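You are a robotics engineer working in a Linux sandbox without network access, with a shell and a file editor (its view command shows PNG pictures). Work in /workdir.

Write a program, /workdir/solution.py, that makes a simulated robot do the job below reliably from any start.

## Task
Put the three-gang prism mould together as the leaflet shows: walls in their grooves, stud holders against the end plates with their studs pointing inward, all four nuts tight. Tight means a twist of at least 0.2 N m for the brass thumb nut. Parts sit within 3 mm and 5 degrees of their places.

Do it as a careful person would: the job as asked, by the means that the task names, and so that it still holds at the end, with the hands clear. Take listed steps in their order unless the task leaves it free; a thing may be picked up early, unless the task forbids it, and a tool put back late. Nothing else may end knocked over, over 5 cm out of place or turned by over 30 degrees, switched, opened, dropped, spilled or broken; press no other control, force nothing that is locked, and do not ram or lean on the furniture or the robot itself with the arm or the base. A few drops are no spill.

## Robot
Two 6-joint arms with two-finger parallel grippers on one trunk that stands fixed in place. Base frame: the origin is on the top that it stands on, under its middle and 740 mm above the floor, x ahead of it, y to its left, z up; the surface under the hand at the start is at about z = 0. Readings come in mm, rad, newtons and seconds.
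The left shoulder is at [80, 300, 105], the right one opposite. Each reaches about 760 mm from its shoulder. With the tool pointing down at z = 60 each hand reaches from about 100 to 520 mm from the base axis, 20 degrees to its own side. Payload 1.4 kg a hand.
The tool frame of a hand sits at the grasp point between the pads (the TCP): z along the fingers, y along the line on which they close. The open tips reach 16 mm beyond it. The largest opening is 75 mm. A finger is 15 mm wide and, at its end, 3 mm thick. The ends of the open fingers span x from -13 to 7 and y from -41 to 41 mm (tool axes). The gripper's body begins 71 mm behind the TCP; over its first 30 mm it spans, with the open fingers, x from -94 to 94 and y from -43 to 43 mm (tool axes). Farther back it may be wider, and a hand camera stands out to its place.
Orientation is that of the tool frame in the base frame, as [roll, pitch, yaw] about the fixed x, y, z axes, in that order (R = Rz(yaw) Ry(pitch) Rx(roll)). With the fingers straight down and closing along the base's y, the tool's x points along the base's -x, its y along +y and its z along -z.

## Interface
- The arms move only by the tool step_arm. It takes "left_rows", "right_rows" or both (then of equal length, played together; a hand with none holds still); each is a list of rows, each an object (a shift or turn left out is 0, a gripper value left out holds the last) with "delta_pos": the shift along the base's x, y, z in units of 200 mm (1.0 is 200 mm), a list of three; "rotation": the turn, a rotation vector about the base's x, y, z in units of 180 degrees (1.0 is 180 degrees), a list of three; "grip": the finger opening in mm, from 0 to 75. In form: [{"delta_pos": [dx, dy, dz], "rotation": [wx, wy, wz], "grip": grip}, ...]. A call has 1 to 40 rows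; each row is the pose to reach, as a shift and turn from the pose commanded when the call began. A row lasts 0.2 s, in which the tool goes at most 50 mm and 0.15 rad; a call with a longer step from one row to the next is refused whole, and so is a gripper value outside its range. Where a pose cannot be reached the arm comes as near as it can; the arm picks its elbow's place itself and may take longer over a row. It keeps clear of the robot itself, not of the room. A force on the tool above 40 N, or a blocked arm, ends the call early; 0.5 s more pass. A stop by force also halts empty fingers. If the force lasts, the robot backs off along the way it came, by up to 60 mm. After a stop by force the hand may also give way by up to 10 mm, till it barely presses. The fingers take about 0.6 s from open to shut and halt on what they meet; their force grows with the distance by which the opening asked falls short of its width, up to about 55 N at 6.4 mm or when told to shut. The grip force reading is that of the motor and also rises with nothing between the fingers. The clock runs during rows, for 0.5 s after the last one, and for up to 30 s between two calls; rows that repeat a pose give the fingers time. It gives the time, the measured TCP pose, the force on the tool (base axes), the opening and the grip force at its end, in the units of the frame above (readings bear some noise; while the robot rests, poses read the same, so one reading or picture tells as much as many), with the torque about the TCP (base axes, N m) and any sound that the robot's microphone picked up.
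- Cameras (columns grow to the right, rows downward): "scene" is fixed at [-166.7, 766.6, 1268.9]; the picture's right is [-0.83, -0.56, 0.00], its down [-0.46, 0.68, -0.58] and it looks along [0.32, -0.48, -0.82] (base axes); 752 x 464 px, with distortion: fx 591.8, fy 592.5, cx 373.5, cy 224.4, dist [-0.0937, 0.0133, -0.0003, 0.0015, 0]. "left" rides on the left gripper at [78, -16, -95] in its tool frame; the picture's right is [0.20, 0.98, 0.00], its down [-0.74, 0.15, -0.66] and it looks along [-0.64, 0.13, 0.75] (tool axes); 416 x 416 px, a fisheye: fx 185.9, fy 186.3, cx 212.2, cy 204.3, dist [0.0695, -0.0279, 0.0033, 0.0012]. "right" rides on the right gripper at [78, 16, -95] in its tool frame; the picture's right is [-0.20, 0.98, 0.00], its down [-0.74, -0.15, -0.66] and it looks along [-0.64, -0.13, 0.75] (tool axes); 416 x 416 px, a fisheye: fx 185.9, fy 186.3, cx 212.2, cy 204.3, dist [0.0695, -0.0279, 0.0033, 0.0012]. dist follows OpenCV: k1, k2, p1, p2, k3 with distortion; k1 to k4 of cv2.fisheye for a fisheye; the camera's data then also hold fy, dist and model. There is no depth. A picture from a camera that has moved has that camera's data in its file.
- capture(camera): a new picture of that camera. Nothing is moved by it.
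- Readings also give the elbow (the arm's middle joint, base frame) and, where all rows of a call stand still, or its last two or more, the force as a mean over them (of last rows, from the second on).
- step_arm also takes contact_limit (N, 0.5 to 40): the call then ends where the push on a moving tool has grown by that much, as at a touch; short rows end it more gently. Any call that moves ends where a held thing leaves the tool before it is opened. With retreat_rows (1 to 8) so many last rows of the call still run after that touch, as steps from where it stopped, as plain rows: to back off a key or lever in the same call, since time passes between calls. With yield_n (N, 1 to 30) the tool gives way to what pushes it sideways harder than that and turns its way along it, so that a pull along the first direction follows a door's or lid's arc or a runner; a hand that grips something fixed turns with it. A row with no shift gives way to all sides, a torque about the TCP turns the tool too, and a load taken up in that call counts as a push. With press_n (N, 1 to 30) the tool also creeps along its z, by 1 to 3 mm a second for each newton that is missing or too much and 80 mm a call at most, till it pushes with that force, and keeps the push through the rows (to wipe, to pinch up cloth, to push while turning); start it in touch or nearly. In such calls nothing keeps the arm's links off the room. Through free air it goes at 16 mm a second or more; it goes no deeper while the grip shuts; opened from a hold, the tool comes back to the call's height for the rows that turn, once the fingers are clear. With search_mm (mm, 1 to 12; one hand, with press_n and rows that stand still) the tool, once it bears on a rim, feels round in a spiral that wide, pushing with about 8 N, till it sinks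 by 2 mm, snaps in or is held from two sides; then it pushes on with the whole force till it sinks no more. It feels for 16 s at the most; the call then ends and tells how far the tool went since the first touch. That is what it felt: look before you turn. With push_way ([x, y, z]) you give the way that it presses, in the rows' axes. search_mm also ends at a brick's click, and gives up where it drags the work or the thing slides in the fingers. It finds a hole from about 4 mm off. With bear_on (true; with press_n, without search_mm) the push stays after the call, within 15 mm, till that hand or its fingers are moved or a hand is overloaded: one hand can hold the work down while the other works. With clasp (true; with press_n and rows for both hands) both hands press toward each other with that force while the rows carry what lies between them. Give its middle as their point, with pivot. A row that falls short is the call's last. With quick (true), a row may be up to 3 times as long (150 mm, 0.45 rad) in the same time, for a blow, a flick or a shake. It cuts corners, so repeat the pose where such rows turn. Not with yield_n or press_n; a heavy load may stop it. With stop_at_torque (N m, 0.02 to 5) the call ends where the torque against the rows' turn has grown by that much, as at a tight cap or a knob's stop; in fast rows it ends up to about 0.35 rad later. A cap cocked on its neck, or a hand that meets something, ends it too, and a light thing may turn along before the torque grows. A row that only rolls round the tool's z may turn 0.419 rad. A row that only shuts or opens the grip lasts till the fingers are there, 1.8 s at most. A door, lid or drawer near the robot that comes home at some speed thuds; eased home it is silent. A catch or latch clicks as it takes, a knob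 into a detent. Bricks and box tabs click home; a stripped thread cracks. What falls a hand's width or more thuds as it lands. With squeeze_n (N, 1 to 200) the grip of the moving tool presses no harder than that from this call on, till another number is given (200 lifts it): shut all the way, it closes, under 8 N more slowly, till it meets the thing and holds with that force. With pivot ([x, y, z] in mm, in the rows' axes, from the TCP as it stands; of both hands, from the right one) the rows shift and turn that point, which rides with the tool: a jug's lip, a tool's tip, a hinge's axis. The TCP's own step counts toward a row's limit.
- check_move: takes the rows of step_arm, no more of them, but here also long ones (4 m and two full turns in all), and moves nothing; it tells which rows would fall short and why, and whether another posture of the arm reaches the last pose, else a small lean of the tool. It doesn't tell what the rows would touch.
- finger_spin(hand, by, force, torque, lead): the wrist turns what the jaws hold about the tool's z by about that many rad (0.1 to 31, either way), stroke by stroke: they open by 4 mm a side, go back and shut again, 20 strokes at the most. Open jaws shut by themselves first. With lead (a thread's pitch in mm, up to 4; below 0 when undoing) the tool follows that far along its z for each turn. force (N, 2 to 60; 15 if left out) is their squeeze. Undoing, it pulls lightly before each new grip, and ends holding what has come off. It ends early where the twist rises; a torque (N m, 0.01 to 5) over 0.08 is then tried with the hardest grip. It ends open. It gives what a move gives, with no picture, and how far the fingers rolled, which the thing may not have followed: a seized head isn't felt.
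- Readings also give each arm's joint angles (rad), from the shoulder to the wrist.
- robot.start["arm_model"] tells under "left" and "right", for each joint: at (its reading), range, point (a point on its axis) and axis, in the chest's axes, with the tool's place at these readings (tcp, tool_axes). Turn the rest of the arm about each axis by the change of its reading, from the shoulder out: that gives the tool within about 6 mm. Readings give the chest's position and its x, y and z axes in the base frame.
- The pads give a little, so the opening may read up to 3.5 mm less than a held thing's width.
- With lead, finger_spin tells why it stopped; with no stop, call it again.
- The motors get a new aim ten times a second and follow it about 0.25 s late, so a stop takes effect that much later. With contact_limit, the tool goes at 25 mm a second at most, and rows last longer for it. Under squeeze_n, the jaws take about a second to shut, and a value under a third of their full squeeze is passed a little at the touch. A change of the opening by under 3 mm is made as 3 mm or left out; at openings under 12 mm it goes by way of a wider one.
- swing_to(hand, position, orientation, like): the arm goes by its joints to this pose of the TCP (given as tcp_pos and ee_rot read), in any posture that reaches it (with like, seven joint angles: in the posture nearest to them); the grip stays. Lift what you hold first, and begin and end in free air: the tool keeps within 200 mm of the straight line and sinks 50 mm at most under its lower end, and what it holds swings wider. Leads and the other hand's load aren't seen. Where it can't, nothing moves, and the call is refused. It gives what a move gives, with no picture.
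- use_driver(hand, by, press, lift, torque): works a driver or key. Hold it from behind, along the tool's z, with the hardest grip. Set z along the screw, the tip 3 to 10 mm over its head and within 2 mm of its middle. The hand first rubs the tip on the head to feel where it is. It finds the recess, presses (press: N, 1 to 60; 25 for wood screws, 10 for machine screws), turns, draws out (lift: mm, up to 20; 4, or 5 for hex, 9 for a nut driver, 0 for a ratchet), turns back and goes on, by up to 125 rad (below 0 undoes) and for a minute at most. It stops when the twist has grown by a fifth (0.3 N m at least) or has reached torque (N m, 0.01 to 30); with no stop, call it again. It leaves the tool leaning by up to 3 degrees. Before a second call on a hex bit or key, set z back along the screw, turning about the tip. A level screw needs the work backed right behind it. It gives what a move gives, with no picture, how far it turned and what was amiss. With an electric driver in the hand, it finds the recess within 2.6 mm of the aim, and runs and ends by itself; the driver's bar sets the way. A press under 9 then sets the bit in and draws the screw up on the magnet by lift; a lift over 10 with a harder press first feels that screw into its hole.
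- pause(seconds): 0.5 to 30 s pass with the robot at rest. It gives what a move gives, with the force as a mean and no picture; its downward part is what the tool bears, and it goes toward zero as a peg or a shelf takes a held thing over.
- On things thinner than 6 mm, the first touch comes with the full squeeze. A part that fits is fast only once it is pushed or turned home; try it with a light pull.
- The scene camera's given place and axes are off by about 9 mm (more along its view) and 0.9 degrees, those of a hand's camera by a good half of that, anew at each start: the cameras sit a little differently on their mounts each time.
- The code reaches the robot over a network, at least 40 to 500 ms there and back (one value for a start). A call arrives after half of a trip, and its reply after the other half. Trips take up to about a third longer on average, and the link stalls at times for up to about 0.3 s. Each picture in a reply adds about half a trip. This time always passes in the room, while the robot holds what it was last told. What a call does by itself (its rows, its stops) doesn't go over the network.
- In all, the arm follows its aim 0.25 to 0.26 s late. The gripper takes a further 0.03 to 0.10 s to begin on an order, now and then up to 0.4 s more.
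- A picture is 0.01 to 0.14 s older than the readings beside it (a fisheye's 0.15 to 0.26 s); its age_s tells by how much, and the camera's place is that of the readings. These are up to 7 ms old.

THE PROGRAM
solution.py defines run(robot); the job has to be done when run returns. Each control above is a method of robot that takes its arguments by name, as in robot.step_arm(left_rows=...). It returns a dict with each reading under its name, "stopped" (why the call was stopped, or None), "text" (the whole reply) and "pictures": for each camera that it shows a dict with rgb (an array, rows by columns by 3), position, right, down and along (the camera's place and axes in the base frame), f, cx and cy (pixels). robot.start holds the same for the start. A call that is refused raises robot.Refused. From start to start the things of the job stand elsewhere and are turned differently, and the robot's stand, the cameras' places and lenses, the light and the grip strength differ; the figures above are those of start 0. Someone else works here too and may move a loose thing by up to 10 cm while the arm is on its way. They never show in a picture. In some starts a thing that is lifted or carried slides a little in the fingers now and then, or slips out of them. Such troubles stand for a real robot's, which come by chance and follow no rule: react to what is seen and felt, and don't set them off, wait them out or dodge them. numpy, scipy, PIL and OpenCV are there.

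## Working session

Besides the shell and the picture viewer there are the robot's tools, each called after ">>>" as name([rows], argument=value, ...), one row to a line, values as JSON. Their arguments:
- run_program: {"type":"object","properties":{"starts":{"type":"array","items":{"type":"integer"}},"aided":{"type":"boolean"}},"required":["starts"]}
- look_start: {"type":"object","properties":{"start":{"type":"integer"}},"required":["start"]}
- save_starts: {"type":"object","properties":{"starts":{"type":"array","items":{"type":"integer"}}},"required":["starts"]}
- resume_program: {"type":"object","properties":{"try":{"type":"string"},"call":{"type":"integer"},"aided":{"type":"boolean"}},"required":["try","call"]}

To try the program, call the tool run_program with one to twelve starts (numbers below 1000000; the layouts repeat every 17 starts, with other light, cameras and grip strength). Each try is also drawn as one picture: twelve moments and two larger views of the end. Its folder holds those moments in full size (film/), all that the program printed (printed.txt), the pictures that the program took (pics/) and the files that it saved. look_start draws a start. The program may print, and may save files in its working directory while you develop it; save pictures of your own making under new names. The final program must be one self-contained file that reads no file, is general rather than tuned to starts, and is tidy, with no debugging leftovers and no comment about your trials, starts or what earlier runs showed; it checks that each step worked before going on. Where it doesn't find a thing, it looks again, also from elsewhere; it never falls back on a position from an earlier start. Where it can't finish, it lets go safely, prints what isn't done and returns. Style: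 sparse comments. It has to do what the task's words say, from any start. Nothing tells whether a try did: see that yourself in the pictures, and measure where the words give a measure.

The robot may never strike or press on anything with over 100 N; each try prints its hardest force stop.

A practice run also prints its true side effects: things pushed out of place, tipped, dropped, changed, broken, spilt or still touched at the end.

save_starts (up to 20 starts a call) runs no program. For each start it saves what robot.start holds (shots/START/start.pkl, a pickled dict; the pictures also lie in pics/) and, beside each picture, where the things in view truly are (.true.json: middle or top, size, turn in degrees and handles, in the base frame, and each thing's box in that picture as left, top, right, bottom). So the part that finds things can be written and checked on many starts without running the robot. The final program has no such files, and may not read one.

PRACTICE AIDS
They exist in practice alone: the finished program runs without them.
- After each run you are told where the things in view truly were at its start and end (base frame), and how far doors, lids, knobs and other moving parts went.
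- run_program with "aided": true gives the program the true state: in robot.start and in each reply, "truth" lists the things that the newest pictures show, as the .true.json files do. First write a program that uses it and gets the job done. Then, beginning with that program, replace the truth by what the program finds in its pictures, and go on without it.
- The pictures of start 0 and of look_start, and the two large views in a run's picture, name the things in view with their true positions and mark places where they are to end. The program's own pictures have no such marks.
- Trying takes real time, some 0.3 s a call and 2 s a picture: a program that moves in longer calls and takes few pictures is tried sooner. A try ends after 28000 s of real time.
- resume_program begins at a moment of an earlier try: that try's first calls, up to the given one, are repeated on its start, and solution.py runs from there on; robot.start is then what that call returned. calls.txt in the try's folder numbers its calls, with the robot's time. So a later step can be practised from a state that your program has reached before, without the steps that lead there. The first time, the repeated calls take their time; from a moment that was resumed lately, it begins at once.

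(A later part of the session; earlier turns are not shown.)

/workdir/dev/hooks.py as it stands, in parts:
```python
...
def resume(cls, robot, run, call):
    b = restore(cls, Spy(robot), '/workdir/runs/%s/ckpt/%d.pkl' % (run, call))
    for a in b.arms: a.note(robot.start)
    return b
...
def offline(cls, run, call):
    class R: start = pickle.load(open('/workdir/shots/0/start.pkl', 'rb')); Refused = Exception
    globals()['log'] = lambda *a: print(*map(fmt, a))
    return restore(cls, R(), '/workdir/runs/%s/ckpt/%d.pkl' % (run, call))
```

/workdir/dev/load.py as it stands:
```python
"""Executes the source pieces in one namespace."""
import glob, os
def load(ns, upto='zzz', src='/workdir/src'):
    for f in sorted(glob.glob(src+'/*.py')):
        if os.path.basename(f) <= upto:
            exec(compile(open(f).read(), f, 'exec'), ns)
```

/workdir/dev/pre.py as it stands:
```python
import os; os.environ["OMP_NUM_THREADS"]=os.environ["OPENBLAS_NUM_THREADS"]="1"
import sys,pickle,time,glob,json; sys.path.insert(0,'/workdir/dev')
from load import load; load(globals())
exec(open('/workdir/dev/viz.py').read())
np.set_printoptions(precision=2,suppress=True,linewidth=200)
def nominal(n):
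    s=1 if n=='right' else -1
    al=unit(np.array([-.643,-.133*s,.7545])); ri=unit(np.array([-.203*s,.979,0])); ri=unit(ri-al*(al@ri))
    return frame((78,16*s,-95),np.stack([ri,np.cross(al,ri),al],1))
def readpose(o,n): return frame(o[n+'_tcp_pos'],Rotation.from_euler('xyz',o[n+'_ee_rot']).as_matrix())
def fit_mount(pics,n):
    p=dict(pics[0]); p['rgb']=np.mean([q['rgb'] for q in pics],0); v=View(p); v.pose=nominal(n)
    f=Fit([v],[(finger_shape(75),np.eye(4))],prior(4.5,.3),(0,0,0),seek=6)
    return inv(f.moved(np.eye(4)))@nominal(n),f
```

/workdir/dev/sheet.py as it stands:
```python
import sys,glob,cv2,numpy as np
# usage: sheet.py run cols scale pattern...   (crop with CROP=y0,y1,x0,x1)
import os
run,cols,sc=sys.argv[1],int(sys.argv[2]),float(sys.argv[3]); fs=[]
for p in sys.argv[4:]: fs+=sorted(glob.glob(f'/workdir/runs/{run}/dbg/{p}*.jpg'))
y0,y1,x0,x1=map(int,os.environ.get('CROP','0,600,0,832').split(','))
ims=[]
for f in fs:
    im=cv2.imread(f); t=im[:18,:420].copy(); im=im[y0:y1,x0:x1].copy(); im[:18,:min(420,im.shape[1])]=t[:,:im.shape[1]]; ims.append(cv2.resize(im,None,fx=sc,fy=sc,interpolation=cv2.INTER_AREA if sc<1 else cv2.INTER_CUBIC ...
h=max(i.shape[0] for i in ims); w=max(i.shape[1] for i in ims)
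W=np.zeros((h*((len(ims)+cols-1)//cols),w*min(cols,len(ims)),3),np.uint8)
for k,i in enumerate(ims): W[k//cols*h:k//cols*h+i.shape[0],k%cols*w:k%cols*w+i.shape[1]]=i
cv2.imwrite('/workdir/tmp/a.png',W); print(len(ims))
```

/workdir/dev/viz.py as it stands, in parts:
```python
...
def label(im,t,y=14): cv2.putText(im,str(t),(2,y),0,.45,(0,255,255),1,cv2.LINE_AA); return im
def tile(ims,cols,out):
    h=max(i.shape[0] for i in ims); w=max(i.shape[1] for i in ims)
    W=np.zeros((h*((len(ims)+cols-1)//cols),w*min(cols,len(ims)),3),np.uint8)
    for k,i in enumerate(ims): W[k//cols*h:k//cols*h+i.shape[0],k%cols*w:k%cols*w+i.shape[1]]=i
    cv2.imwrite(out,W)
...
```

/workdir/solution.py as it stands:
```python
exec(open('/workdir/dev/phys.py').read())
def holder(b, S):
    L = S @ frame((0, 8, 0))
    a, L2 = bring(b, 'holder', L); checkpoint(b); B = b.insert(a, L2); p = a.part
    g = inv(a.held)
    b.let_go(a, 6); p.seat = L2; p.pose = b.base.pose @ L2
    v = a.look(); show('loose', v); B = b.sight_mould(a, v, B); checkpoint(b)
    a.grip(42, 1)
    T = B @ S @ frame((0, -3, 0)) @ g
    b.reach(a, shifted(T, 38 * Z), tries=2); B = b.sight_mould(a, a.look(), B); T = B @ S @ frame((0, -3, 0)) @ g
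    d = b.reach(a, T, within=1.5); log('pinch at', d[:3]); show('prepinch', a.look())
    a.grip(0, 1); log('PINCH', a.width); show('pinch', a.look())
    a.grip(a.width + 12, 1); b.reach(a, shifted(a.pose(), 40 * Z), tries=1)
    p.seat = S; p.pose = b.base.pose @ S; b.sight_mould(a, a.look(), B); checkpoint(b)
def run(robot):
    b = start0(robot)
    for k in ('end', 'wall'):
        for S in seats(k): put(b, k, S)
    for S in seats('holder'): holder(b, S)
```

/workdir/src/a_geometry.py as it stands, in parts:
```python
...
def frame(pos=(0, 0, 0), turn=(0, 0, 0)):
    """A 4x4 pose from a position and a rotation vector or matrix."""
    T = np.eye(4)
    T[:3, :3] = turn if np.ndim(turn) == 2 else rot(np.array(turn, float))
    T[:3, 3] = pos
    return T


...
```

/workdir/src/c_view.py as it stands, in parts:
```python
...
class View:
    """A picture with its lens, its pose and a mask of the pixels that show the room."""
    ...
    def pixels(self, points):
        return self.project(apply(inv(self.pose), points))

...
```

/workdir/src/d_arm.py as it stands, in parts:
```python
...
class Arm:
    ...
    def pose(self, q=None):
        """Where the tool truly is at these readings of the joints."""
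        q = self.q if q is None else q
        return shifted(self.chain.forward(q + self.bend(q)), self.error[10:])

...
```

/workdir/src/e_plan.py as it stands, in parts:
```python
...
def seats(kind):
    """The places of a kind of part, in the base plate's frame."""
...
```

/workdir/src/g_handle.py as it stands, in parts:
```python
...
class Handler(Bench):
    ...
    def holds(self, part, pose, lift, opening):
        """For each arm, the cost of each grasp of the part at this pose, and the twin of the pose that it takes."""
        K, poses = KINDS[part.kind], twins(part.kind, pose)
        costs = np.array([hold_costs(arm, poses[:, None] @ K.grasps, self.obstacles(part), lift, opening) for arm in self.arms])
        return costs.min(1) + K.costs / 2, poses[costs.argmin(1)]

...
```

```bash
cd /workdir; grep -E "RESULT|PLAN|closed|PINCH|pinch|STOP|CHECK" runs/024_start0/log.txt | cut -c1-150
```

```text
[61 0s] PLAN end 1.54 left [460. 462.   0.] [-0.1   0.   -0.99] [387.09  61.33  10.  ] True 1.06
[70 99s] closed 13.90 55.60
[83 122s] RESULT end 0 0 [-0.34 -0.87 -0.09] [-0.46  0.42  0.04]
[85 126s] CHECKPOINT 85
[85 126s] PLAN end 7.30 left [245. 380.   0.] [ 0.  0. -1.] [140. -90.   0.] False 0.93
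[95 139s] closed 13.90 55.20
[107 159s] PLAN end 1.27 right [141.42 -92.93   0.  ] [ 0.1   0.   -0.99] [ 369.15 -127.83   10.  ] True 0.34
[116 174s] closed 13.90 55.00
[128 195s] RESULT end 0 0 [ 0.03 -0.99  0.25] [-0.82 -0.61  0.19]
[130 199s] CHECKPOINT 130
[130 199s] PLAN wall 8.22 left [278. 263.   0.] [ 0.  0. -1.] [140. -90.   0.] False 4.79
[139 218s] closed 9.90 55.00
[151 238s] PLAN wall 2.45 right [140.08 -89.17   0.  ] [ 0.21  0.   -0.98] [452.79 -40.33  10.  ] True 3.86
[162 258s] closed 9.90 54.90
[181 289s] RESULT wall 0 0 [-0.04  0.63  2.67] [ 0.1  -0.82  0.31]
[183 293s] CHECKPOINT 183
[183 293s] PLAN wall 2.92 left [338. 222.   0.] [ 0.21  0.   -0.98] [403.01 -35.61  10.  ] True 0.48
[192 309s] closed 9.90 54.50
[207 335s] RESULT wall 0 0 [-1.36 -0.09  2.23] [-1.15  1.06 -0.27]
[209 339s] CHECKPOINT 209
[209 339s] PLAN wall 1.62 left [442. 245.   0.] [ 0.1   0.   -0.99] [353.23 -30.89  10.  ] True 0.33
[221 353s] closed 9.90 55.00
[234 376s] RESULT wall 0 0 [ 0.07 -0.01  1.22] [-0.54  1.12 -0.35]
[236 380s] CHECKPOINT 236
[236 380s] PLAN wall 1.36 left [199. 246.   0.] [ 0.1   0.   -0.99] [303.46 -26.17  10.  ] True 0.23
[247 396s] closed 9.90 55.30
[263 425s] RESULT wall 0 0 [0.41 0.06 0.94] [ 0.41  0.71 -0.05]
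[265 428s] CHECKPOINT 265
[265 428s] PLAN holder inf left [ 244.39 -214.51    8.  ] [ 0.59  0.   -0.81] [435.07  37.69  10.  ] True 0.28
```

```bash
cd /workdir; cat > tmp/h.py <<'E'
exec(open('/workdir/dev/phys.py').read())
b=offline(Handler,'024_start0',265); K=KINDS['holder']
for S in seats('holder'):
    L=S@frame((0,8,0)); p=[p for p in b.parts if p.kind=='holder'][0]
    there,_=b.holds(p,b.base.pose@L,50,13)
    print(S[:2,3],[[(int(round(np.arcsin(g[2,0])/DEG)),round(g[0,3]),int(g[1,1]),round(c,1)) for g,c in zip(K.grasps,t) if np.isfinite(c)] for t in there])
for p in b.parts:
    if p.kind=='holder':
        here,_=b.holds(p,p.pose,30,16); print(p.pose[:2,3],np.isfinite(here).sum(1),here.min(1))
E
python tmp/h.py | cut -c1-700
```

```text
[ 84. -50.] [[], []]
[84.  0.] [[], []]
[84. 50.] [[], []]
[-84. -50.] [[], []]
[-84.   0.] [[], []]
[-84.  50.] [[], []]
[ 244.39 -214.51] [ 2 36] [3.39 0.39]
[ 241.39 -274.51] [ 0 23] [inf 0.4]
[ 238.39 -334.51] [ 0 22] [inf 0.4]
[ 315.61 -218.49] [ 0 30] [ inf 0.39]
[ 312.61 -278.49] [ 0 30] [ inf 0.39]
[ 309.61 -338.49] [ 0 30] [ inf 0.39]
```

```bash
cd /workdir; sed -i 's/frame((0,8,0))/frame((0,10,0))/' tmp/h.py; python tmp/h.py | cut -c1-500 | head -6; sed -i 's/frame((0, 8, 0))/frame((0, 10, 0))/; s/frame((0, -3, 0))/frame((0, -2, 0))/g; s/a.grip(42, 1)/a.grip(44, 1)/' solution.py; python - <<'E'
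s=open('/workdir/solution.py').read()
s=s[:s.index('def run')]+'''def run(robot):
    b = resume(Handler, robot, '024_start0', 265)
    for S in seats('holder'): holder(b, S)
'''
open('/workdir/solution.py','w').write(s)
E
```

```text
[ 84. -50.] [[(-36, 11, 0, 3.0), (-36, 6, 0, 2.7), (-36, 1, 0, 3.0), (-30, 10, -1, 2.5), (-30, 5, -1, 2.2), (-30, 0, -1, 2.5), (-24, 9, -1, 2.2), (-24, 4, -1, 1.9), (-24, -1, -1, 2.2), (-18, 8, -1, 1.9), (-18, 3, -1, 1.6), (-18, -2, -1, 1.9), (-12, 7, 0, 1.9), (-12, 2, 0, 1.6), (-12, -3, 0, 2.0)], [(-36, 11, 0, 3.1), (-36, 6, 0, 2.8), (-36, 1, 0, 3.1), (-30, 10, -1, 2.6), (-30, 5, -1, 2.3), (-30, 0, -1, 2.6), (-24, 9, -1, 2.4), (-24, 4, -1, 2.1), (-24, -1, -1, 2.5)]]
[84.  0.] [[(-36, 11, 0, 3.0), (-36, 6, 0, 2.7), (-36, 1, 0, 3.0), (-30, 10, -1, 2.5), (-30, 5, -1, 2.2), (-30, 0, -1, 2.5), (-24, 9, -1, 2.2), (-24, 4, -1, 1.8), (-24, -1, -1, 2.2), (-18, 8, -1, 1.9), (-18, 3, -1, 1.6), (-18, -2, -1, 1.9), (-12, 7, 0, 1.7), (-12, 2, 0, 1.4), (-12, -3, 0, 1.8), (-6, 6, 0, 1.8), (-6, 1, 0, 1.5), (-6, -4, 0, 2.7), (0, 5, -1, 3.1)], [(-36, 11, 0, 3.1), (-36, 6, 0, 2.8), (-36, 1, 0, 3.1), (-30, 10, -1, 2.6), (-30, 5, -1, 2.3), (-30, 0, -1, 2.6), (-24, 9, -1, 2.3), (
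[84. 50.] [[(-36, 11, 0, 3.0), (-36, 6, 0, 2.7), (-36, 1, 0, 3.0), (-30, 10, -1, 2.5), (-30, 5, -1, 2.2), (-30, 0, -1, 2.5), (-24, 9, -1, 2.2), (-24, 4, -1, 1.8), (-24, -1, -1, 2.2), (-18, 8, -1, 1.9), (-18, 3, -1, 1.6), (-18, -2, -1, 1.9), (-12, 7, 0, 1.7), (-12, 2, 0, 1.4), (-12, -3, 0, 1.7), (-6, 6, 0, 1.6), (-6, 1, 0, 1.3), (-6, -4, 0, 2.5), (0, 5, -1, 1.8), (0, 0, -1, 1.5), (6, 4, 0, 2.8), (6, -1, 0, 2.9)], [(12, -3, 0, 3.1), (12, 2, 0, 2.6), (-36, 11, 0, 3.1), (-36, 6, 0, 2.8), (-36, 1, 0,
[-84. -50.] [[(-36, -11, 0, 3.2), (-36, -6, 0, 3.0), (-36, -1, 0, 3.4)], [(-36, -11, 0, 3.0), (-36, -6, 0, 2.7), (-36, -1, 0, 3.0), (-30, -10, 1, 2.5), (-30, -5, 1, 2.2), (-30, 0, 1, 2.5), (-24, -9, 1, 2.2), (-24, -4, 1, 1.8), (-24, 1, 1, 2.2), (-18, -8, 1, 1.9), (-18, -3, 1, 1.6), (-18, 2, 1, 1.9), (-12, -7, 0, 1.7), (-12, -2, 0, 1.4), (-12, 3, 0, 1.7), (-6, -6, 0, 1.8), (-6, -1, 0, 1.5), (-6, 4, 0, 2.6), (0, -5, 1, 2.5), (0, 0, 1, 2.6)]]
[-84.   0.] [[(-36, -11, 0, 3.1), (-36, -6, 0, 2.8), (-36, -1, 0, 3.1), (-30, -10, 1, 2.7), (-30, -5, 1, 2.4), (-30, 0, 1, 2.7), (-24, -9, 1, 2.8), (-24, -4, 1, 3.2)], [(-36, -11, 0, 3.0), (-36, -6, 0, 2.7), (-36, -1, 0, 3.0), (-30, -10, 1, 2.5), (-30, -5, 1, 2.2), (-30, 0, 1, 2.5), (-24, -9, 1, 2.2), (-24, -4, 1, 1.8), (-24, 1, 1, 2.2), (-18, -8, 1, 1.9), (-18, -3, 1, 1.6), (-18, 2, 1, 1.9), (-12, -7, 0, 1.7), (-12, -2, 0, 1.4), (-12, 3, 0, 1.7), (-6, -6, 0, 1.6), (-6, -1, 0, 1.3), (-6, 4, 0, 2
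[-84.  50.] [[(-36, -11, 0, 3.1), (-36, -6, 0, 2.8), (-36, -1, 0, 3.1), (-30, -10, 1, 2.6), (-30, -5, 1, 2.3), (-30, 0, 1, 2.6), (-24, -9, 1, 2.3), (-24, -4, 1, 2.0), (-24, 1, 1, 2.3), (-18, -8, 1, 2.2), (-18, -3, 1, 1.9), (-18, 2, 1, 2.3)], [(-36, -11, 0, 3.0), (-36, -6, 0, 2.7), (-36, -1, 0, 3.0), (-30, -10, 1, 2.5), (-30, -5, 1, 2.2), (-30, 0, 1, 2.5), (-24, -9, 1, 2.2), (-24, -4, 1, 1.8), (-24, 1, 1, 2.2), (-18, -8, 1, 1.9), (-18, -3, 1, 1.6), (-18, 2, 1, 1.9), (-12, -7, 0, 1.7), (-12, -2, 0
```

>>> resume_program(try="024_start0", call=265)

```text
start 0: the program crashed; ended at 651 s after 134 calls; force stops 0; side effects: none; picture: runs/025_start0/film.png
truly, at the start (base frame, mm): studded base plate middle [385.0, -34.0, 34.0], turned -96.0 degrees; grooved end plate middle [460.0, 462.0, 20.0], turned 65.0 degrees; grooved end plate middle [245.0, 380.0, 20.0], turned -90.0 degrees; mould wall middle [199.0, 246.0, 20.0], turned -115.0 degrees; mould wall middle [278.0, 263.0, 20.0], turned -80.0 degrees; mould wall middle [338.0, 222.0, 20.0], turned -91.0 degrees; mould wall middle [442.0, 245.0, 20.0], turned 120.0 degrees; brass stud holder middle [244.0, -222.0, 28.0], turned -93.0 degrees; brass stud holder middle [241.0, -282.0, 28.0], turned -93.0 degrees; brass stud holder middle [238.0, -342.0, 28.0], turned -93.0 degrees; brass stud holder middle [316.0, -211.0, 28.0], turned 87.0 degrees; brass stud holder middle [313.0, -271.0, 28.0], turned 87.0 degrees; brass stud holder middle [310.0, -331.0, 28.0], turned 87.0 degrees; blue clamp bar middle [388.0, -407.0, 5.0], turned -91.0 degrees; blue clamp bar middle [295.0, -561.0, 5.0], turned 117.0 degrees; brass thumb nut middle [138.0, 49.0, 8.0], turned 83.0 degrees
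truly, at the end (base frame, mm): studded base plate middle [385.0, -34.0, 34.0], turned -96.0 degrees; grooved end plate middle [395.0, 61.0, 30.0], turned 85.0 degrees; grooved end plate middle [250.0, 374.0, 7.0], turned 93.0 degrees; mould wall middle [311.0, -28.0, 30.0], turned 84.0 degrees; mould wall middle [462.0, -40.0, 50.0], turned 85.0 degrees; mould wall middle [411.0, -38.0, 30.0], turned -96.0 degrees; mould wall middle [361.0, -32.0, 30.0], turned 84.0 degrees; brass stud holder middle [444.0, 37.0, 30.0], turned -96.0 degrees; brass stud holder middle [394.0, 41.0, 30.0], turned -95.0 degrees; brass stud holder middle [344.0, 47.0, 30.0], turned -95.0 degrees; brass stud holder middle [316.0, -211.0, 28.0], turned 87.0 degrees; brass stud holder middle [313.0, -271.0, 28.0], turned 87.0 degrees; brass stud holder middle [312.0, -328.0, 27.0], turned 87.0 degrees; blue clamp bar middle [388.0, -407.0, 5.0], turned -91.0 degrees; blue clamp bar middle [295.0, -561.0, 5.0], turned 117.0 degrees; brass thumb nut middle [240.0, -2.0, 8.0], turned -19.0 degrees
Traceback (most recent call last):
  File "solution.py", line 17, in run
    for S in seats('holder'): holder(b, S)
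                              ~~~~~~^^^^^^
  File "solution.py", line 4, in holder
    a, L2 = bring(b, 'holder', L); checkpoint(b); B = b.insert(a, L2); p = a.part
                                                      ~~~~~~~~^^^^^^^
  File "/workdir/src/g_handle.py", line 122, in insert
    base, d = self.line_up(arm, seat, depth)
              ~~~~~~~~~~~~^^^^^^^^^^^^^^^^^^
  File "/workdir/src/g_handle.py", line 89, in line_up
    self.travel(arm, arm.solve(shifted(self.base.pose @ seat, Z * (height + 18)) @ inv(arm.held))[0], 150)
    ~~~~~~~~~~~^^^^^^^^^^^^^^^^^^^^^^^^^^^^^^^^^^^^^^^^^^^^^^^^^^^^^^^^^^^^^^^^^^^^^^^^^^^^^^^^^^^^^^^^^^^
  File "/workdir/src/f_bench.py", line 57, in travel
    self.route(arm, goal, speed)
    ~~~~~~~~~~^^^^^^^^^^^^^^^^^^
  File "/workdir/src/f_bench.py", line 86, in route
    raise Trouble("the %s arm was stopped on its way" % arm.name)
<run_path>.Trouble: the right arm was stopped on its way
```

```bash
cd /workdir; grep -E "RESULT|PLAN|closed|PINCH|pinch|STOP|CHECK" runs/025_start0/log.txt | cut -c1-150
```

```text
[265 0s] PLAN holder 6.02 right [ 244.39 -214.51    8.  ] [-0.41  0.   -0.91] [434.88  35.7   10.  ] True 12.05
[274 454s] closed 7.30 55.40
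[276 456s] CHECKPOINT 276
[291 481s] RESULT holder 0 0 [ 1.87 -4.28  0.71] [-2.51 -0.53  0.9 ]
[295 492s] RESULT holder 0 1 [ 2.97 -3.43  0.16] [-0.79 -1.71 -0.28]
[298 495s] CHECKPOINT 298
[305 504s] pinch at [0.94 1.31 0.38]
[307 510s] PINCH 21.60
[311 514s] CHECKPOINT 311
[311 514s] PLAN holder 5.28 right [ 241.39 -274.51    8.  ] [-0.21  0.   -0.98] [385.11  40.42  10.  ] True 8.28
[319 533s] closed 7.30 54.90
[321 535s] CHECKPOINT 321
[330 554s] RESULT holder 0 0 [-1.36 -1.2   1.01] [-1.19 -1.04  0.2 ]
[333 557s] CHECKPOINT 333
[340 566s] pinch at [ 1.17 -1.09 -3.21]
[342 572s] PINCH 21.40
[346 576s] CHECKPOINT 346
[346 576s] PLAN holder 3.08 right [ 238.39 -334.51    8.  ] [-0.1   0.   -0.99] [335.33  45.14  10.  ] True 0.28
[354 586s] closed 7.30 54.90
[356 588s] CHECKPOINT 356
[367 610s] RESULT holder 0 0 [-2.84  0.42  0.15] [ 2.24 -0.34  0.34]
[370 613s] CHECKPOINT 370
[377 622s] pinch at [ 1.12  0.42 -0.66]
[379 628s] PINCH 21.60
[383 632s] CHECKPOINT 383
[383 632s] PLAN holder 2.05 right [ 309.61 -338.49    8.  ] [ 0.1   0.   -0.99] [ 420.91 -111.64   10.  ] True 0.16
[395 647s] closed 7.10 54.10
[397 648s] CHECKPOINT 397
[398 651s] STOPPED stopped in row 4 (right hand): the held thing left the tool; the commanded pose is now the measured one
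```

```bash
cd /workdir; sed -n '/\[383 632s\] PLAN/,$p' runs/025_start0/log.txt | cut -c1-170; CROP=130,600,180,680 python dev/sheet.py 025_start0 4 0.75 0330_mould 0330_held 0333_loose 0341_prepinch 0343_pinch 0346_mould 0394_sight 0397_held
```

```text
[383 632s] PLAN holder 2.05 right [ 309.61 -338.49    8.  ] [ 0.1   0.   -0.99] [ 420.91 -111.64   10.  ] True 0.16
[384 633s] route right 4 1.50
[388 639s] sight holder [-9.49  0.38 -0.75] [ 0.25 -0.15  1.23] 0.81 69.53
[389 641s]   reach [ 0.08 -0.23 -0.01] [ 0.13 -0.23  0.3 ] [-2.1 -2.9  2.6 -3.1 -3.6 -6.9] [ -8. -13.  12.  -9. -10. -13.]
[390 641s] sight holder [-0.33 -0.98  0.05] [ 0.1  -0.23 -0.98] 0.78 90.72
[391 643s]   reach [0.68 0.13 0.09] [-0.02 -0.44  0.17] [ 0.7 -4.9  3.9 -6.7 -1.  -2.2] [ -5.   5.  13. -13.  -1.   4.]
[392 644s]   reach [0.56 0.04 2.21] [ 0.01 -0.18  0.18] [ 0.4 -3.6 -5.9  6.3 -0.9 -2.7] [ -5. -13.   7.  -7.  -1.   4.]
[393 645s]   reach [1.42 0.32 0.01] [-0.06 -0.03  0.31] [ 3.2  4.4 -4.5 -0.6  0.7 -2.4] [ -2.  -9. -13.   6.   1.   4.]
[394 645s] sight holder [ 1.81 -0.33 -0.8 ] [0.2  0.24 0.14] 0.94 84.41
[394 645s] before closing [ 3.6  -0.09 -0.84]
[395 647s] closed 7.10 54.10
[396 648s]   reach [-0.56 -0.2   0.46] [ 0.01 -0.15 -0.08] [-1.5 -4.7  2.5 -0.3 -0.5 -0.1] [ -2. -15.  -7.   6.  -1.  -0.]
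[397 648s] held [-0.16 -0.31  0.33] [ 0.28  1.29 -0.09] 0.86 65.65 at [ 2.73 -0.05 47.19]
[397 648s] CHECKPOINT 397
[397 648s] route right 4 0.30
[398 651s] STOPPED stopped in row 4 (right hand): the held thing left the tool; the commanded pose is now the measured one
[398 651s] TEXT stopped in row 4 (right hand): the held thing left the tool; the commanded pose is now the measured one
8
```

View /workdir/tmp/a.png

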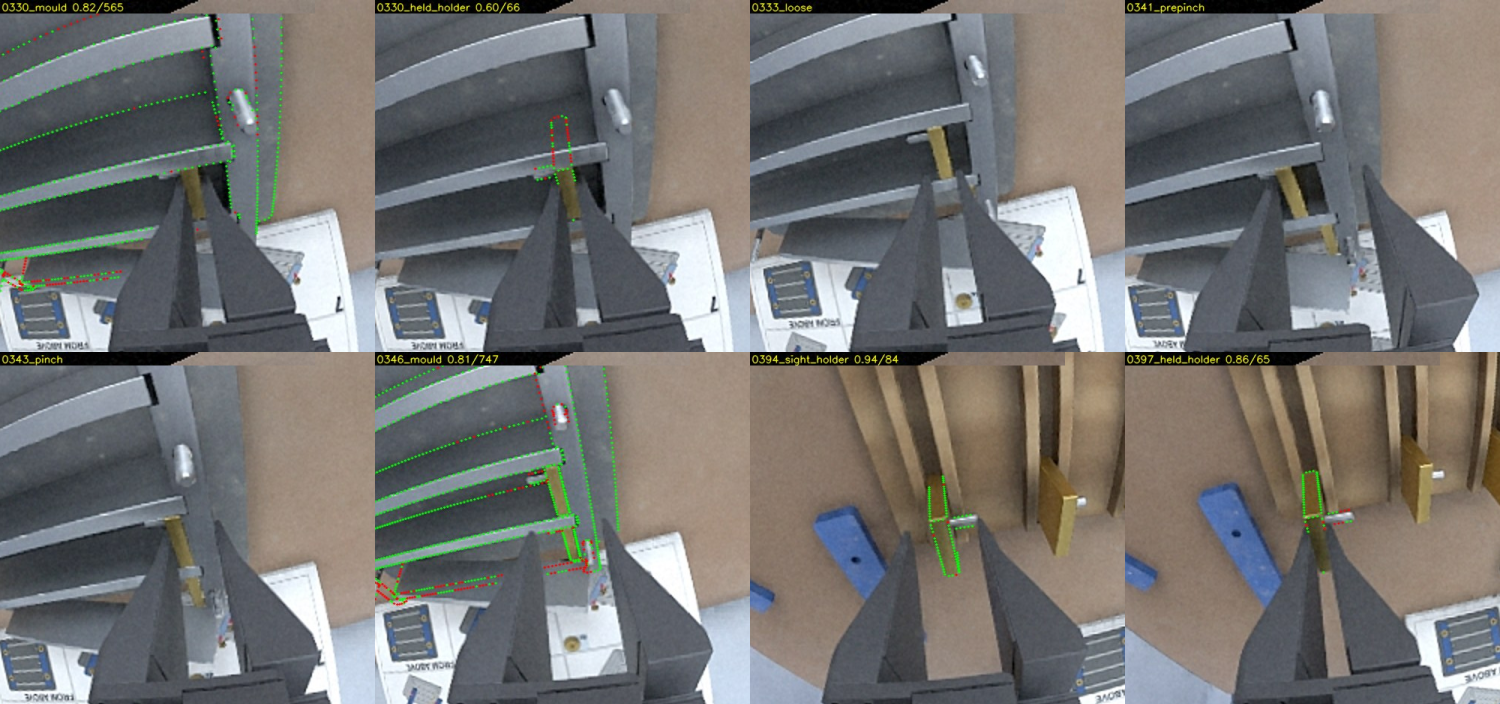

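```bash
cd /workdir; python - <<'E'
exec(open('/workdir/dev/pre.py').read())
ims=[]
for s in range(17):
    v=View(pickle.load(open('shots/%d/start.pkl'%s,'rb'))['pictures']['scene'])
    xs,ys=np.arange(760,-60,-3.),np.arange(720,-720,-3.)
    P=np.stack([*np.meshgrid(xs,ys,indexing='ij'),np.full((len(xs),len(ys)),5)],-1)
    im=cv2.remap(v.rgb,v.pixels(P).astype(np.float32),None,cv2.INTER_LINEAR)[...,::-1].copy()
    ims.append(label(im,'%d %s'%(s,v.pose[:3,3].round())))
tile(ims,4,'tmp/a.png')
E
```

```text
(no output)
```

View /workdir/tmp/a.png

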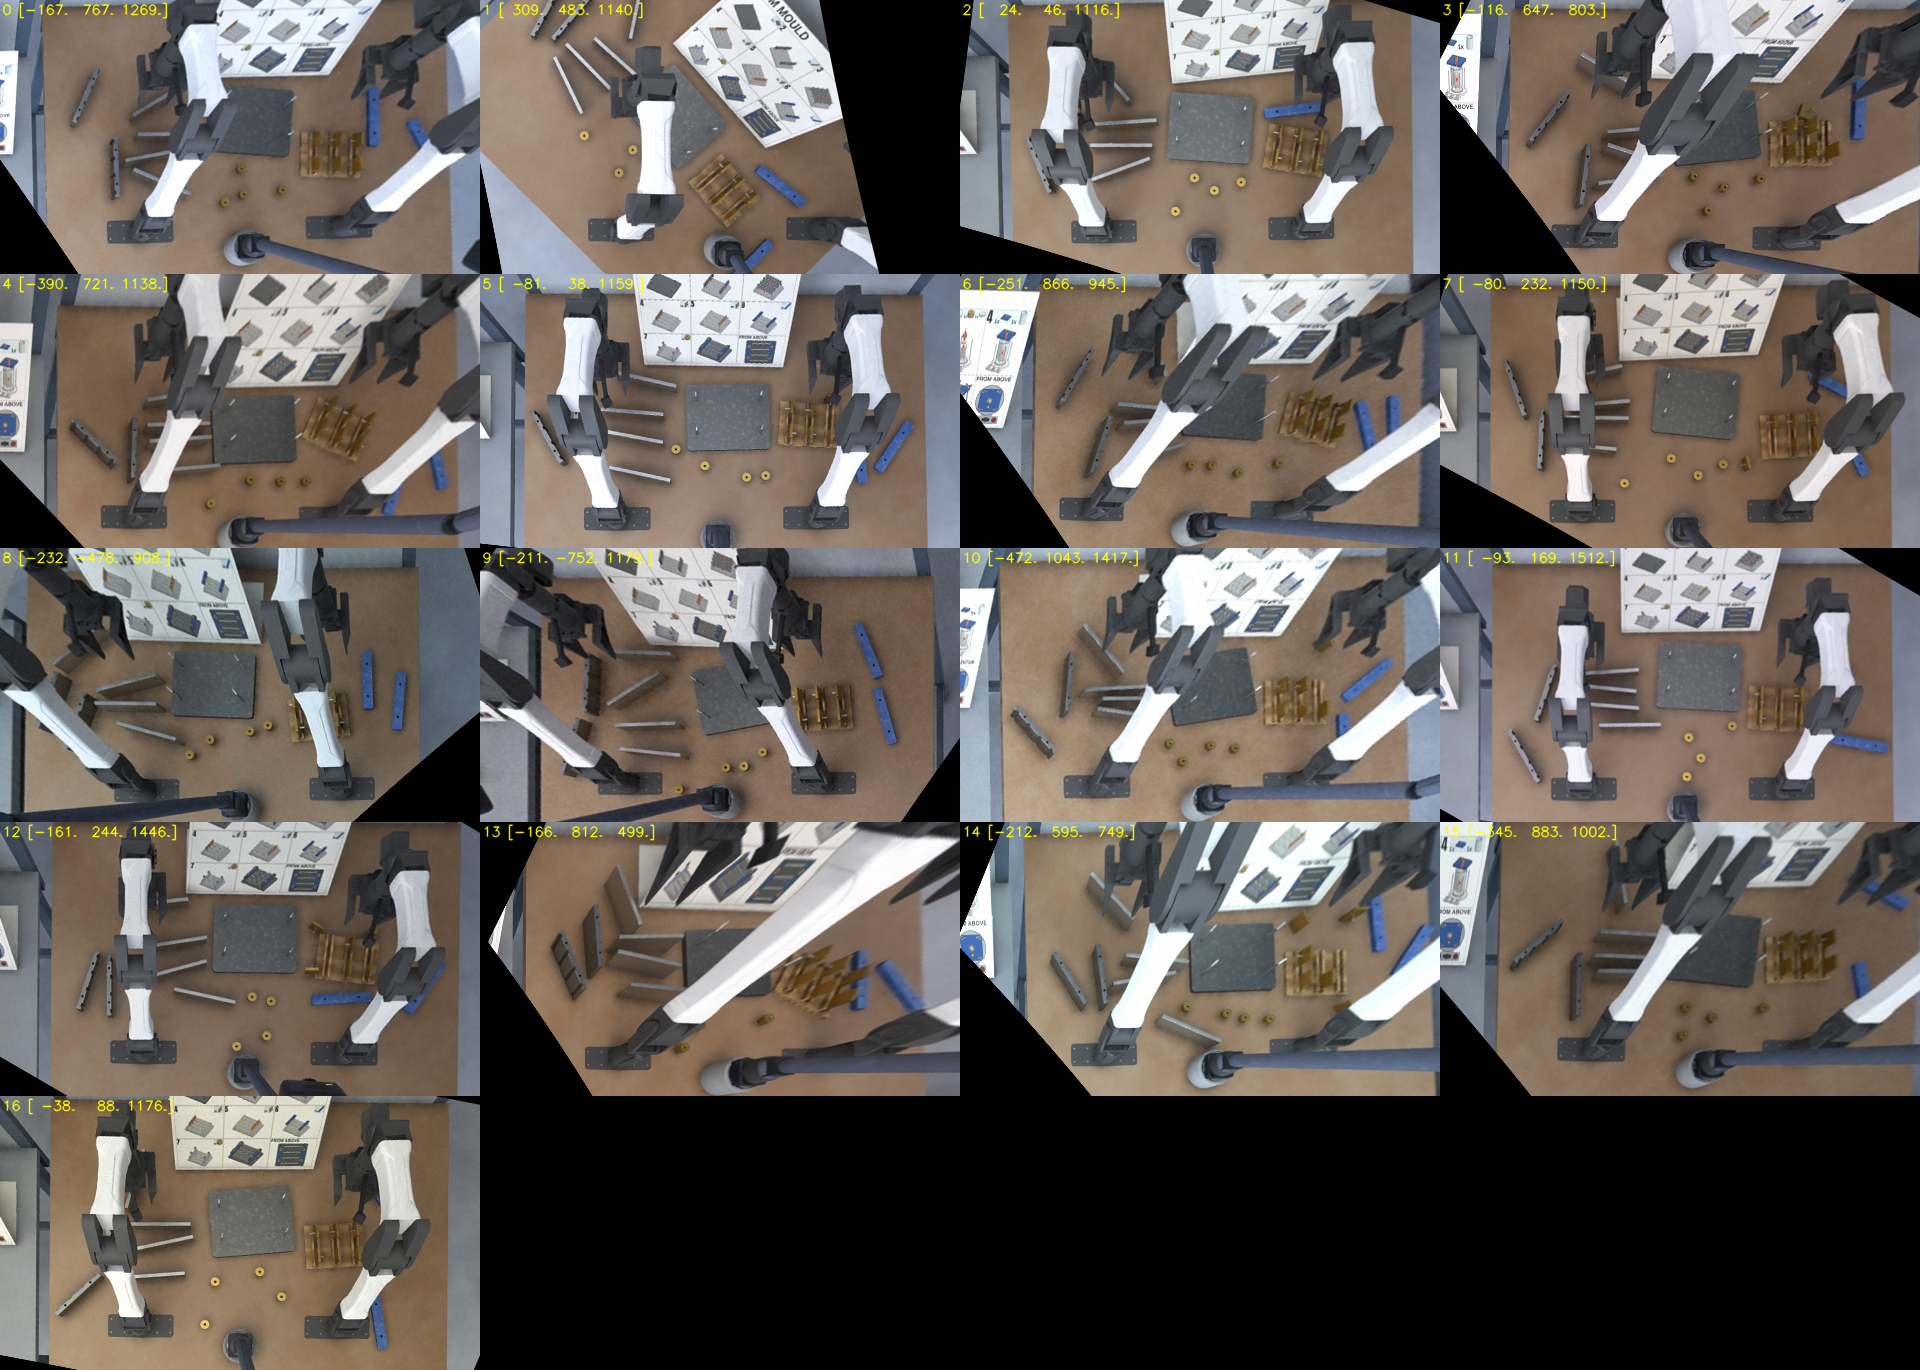

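```bash
cd /workdir; python - <<'E'
exec(open('/workdir/dev/pre.py').read())
for s in range(17):
    st=pickle.load(open('shots/%d/start.pkl'%s,'rb'))
    th=json.load(open('shots/%d/pics/000_scene.true.json'%s))['things']
    b=[t for t in th if 'base' in t['name']]
    print(s,np.round(st['left_tcp_pos']),np.round(st['right_tcp_pos']),np.array(st['right_joint angles'])[[0,1,3,4,5,6]],b and (b[0]['centre'][:2],b[0]['yaw']))
ims=[]
for f in ['runs/024_start0/dbg/0089_sight_end','runs/006_start8/dbg/0040_calib','runs/006_start0/dbg/0040_calib','runs/025_start0/dbg/0388_sight_holder']:
    g=sorted(glob.glob(f[:-len(f.split('/')[-1])]+'*'+f.split('_',2)[-1]+'.pkl')); g=min(g,key=lambda p:abs(int(p.split('/')[-1][:4])-int(f.split('/')[-1][:4])))
    rgb=cv2.imdecode(pickle.load(open(g,'rb'))['view']['rgb'],1); L=np.log(cv2.GaussianBlur(rgb.astype(np.float32),(0,0),.8)+6)
    c1=L[...,0]-L[...,2]; c2=L[...,1]-L[...,0]
    col=lambda m,a,b: cv2.applyColorMap((np.clip((m-a)/(b-a),0,1)*255).astype(np.uint8),cv2.COLORMAP_TURBO)
    ims+=[rgb[...,::-1].copy(),col(c1,-.5,1.5),col(c2,-.5,.3)]
tile(ims[::3]+ims[1::3]+ims[2::3],4,'tmp/a.png')
E
```

```text
0 [398. 295. 114.] [ 398. -296.  119.] [0.01 0.46 1.29 1.43 1.56 0.01] ([385.0, -34.0], -96.0)
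1 [393. 296. 139.] [ 309. -296.  183.] [ 0.01 -0.37  1.93  1.06  1.57  0.02] ([401.0, 137.0], -139.0)
2 [397. 296. 113.] [ 396. -295.  120.] [0.01 0.46 1.28 1.43 1.56 0.01] ([366.0, -28.0], -95.0)
3 [397. 295. 129.] [ 399. -296.  126.] [ 0.01  0.46  1.25  1.45  1.56 -0.01] ([385.0, -78.0], -84.0)
4 [396. 295. 115.] [ 395. -296.  122.] [0.01 0.46 1.28 1.44 1.57 0.01] ([323.0, -59.0], -88.0)
5 [398. 296. 112.] [ 398. -296.  119.] [0.01 0.46 1.29 1.42 1.57 0.01] ([366.0, -35.0], -89.0)
6 [397. 295. 113.] [ 398. -296.  119.] [0.01 0.46 1.29 1.42 1.56 0.01] ([386.0, -104.0], -93.0)
7 [396. 295. 113.] [ 396. -295.  120.] [0.01 0.46 1.28 1.43 1.56 0.01] ([387.0, -43.0], -96.0)
8 [399. 295. 113.] [ 397. -295.  119.] [0.01 0.46 1.29 1.43 1.56 0.01] ([383.0, 91.0], -93.0)
9 [397. 296. 113.] [ 397. -296.  120.] [0.01 0.46 1.29 1.43 1.56 0.01] ([328.0, -38.0], -79.0)
10 [398. 295. 124.] [ 398. -296.  126.] [0.01 0.46 1.26 1.45 1.56 0.01] ([354.0, -44.0], -82.0)
11 [399. 295. 120.] [ 397. -295.  119.] [0.01 0.46 1.29 1.43 1.56 0.01] ([399.0, -50.0], -93.0)
12 [398. 295. 126.] [ 399. -295.  128.] [0.01 0.46 1.25 1.45 1.56 0.01] ([399.0, -29.0], -90.0)
13 [396. 296. 114.] [ 395. -296.  121.] [ 0.01  0.46  1.28  1.44  1.56 -0.  ] ([349.0, -23.0], -88.0)
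14 [396. 295. 113.] [ 398. -295.  119.] [0.01 0.46 1.29 1.42 1.56 0.01] ([341.0, -90.0], -90.0)
15 [398. 295. 107.] [ 398. -295.  129.] [0.01 0.43 1.28 1.42 1.56 0.01] ([356.0, -41.0], -96.0)
16 [397. 295. 113.] [ 396. -296.  120.] [0.01 0.46 1.28 1.44 1.56 0.01] ([379.0, -35.0], -85.0)
```

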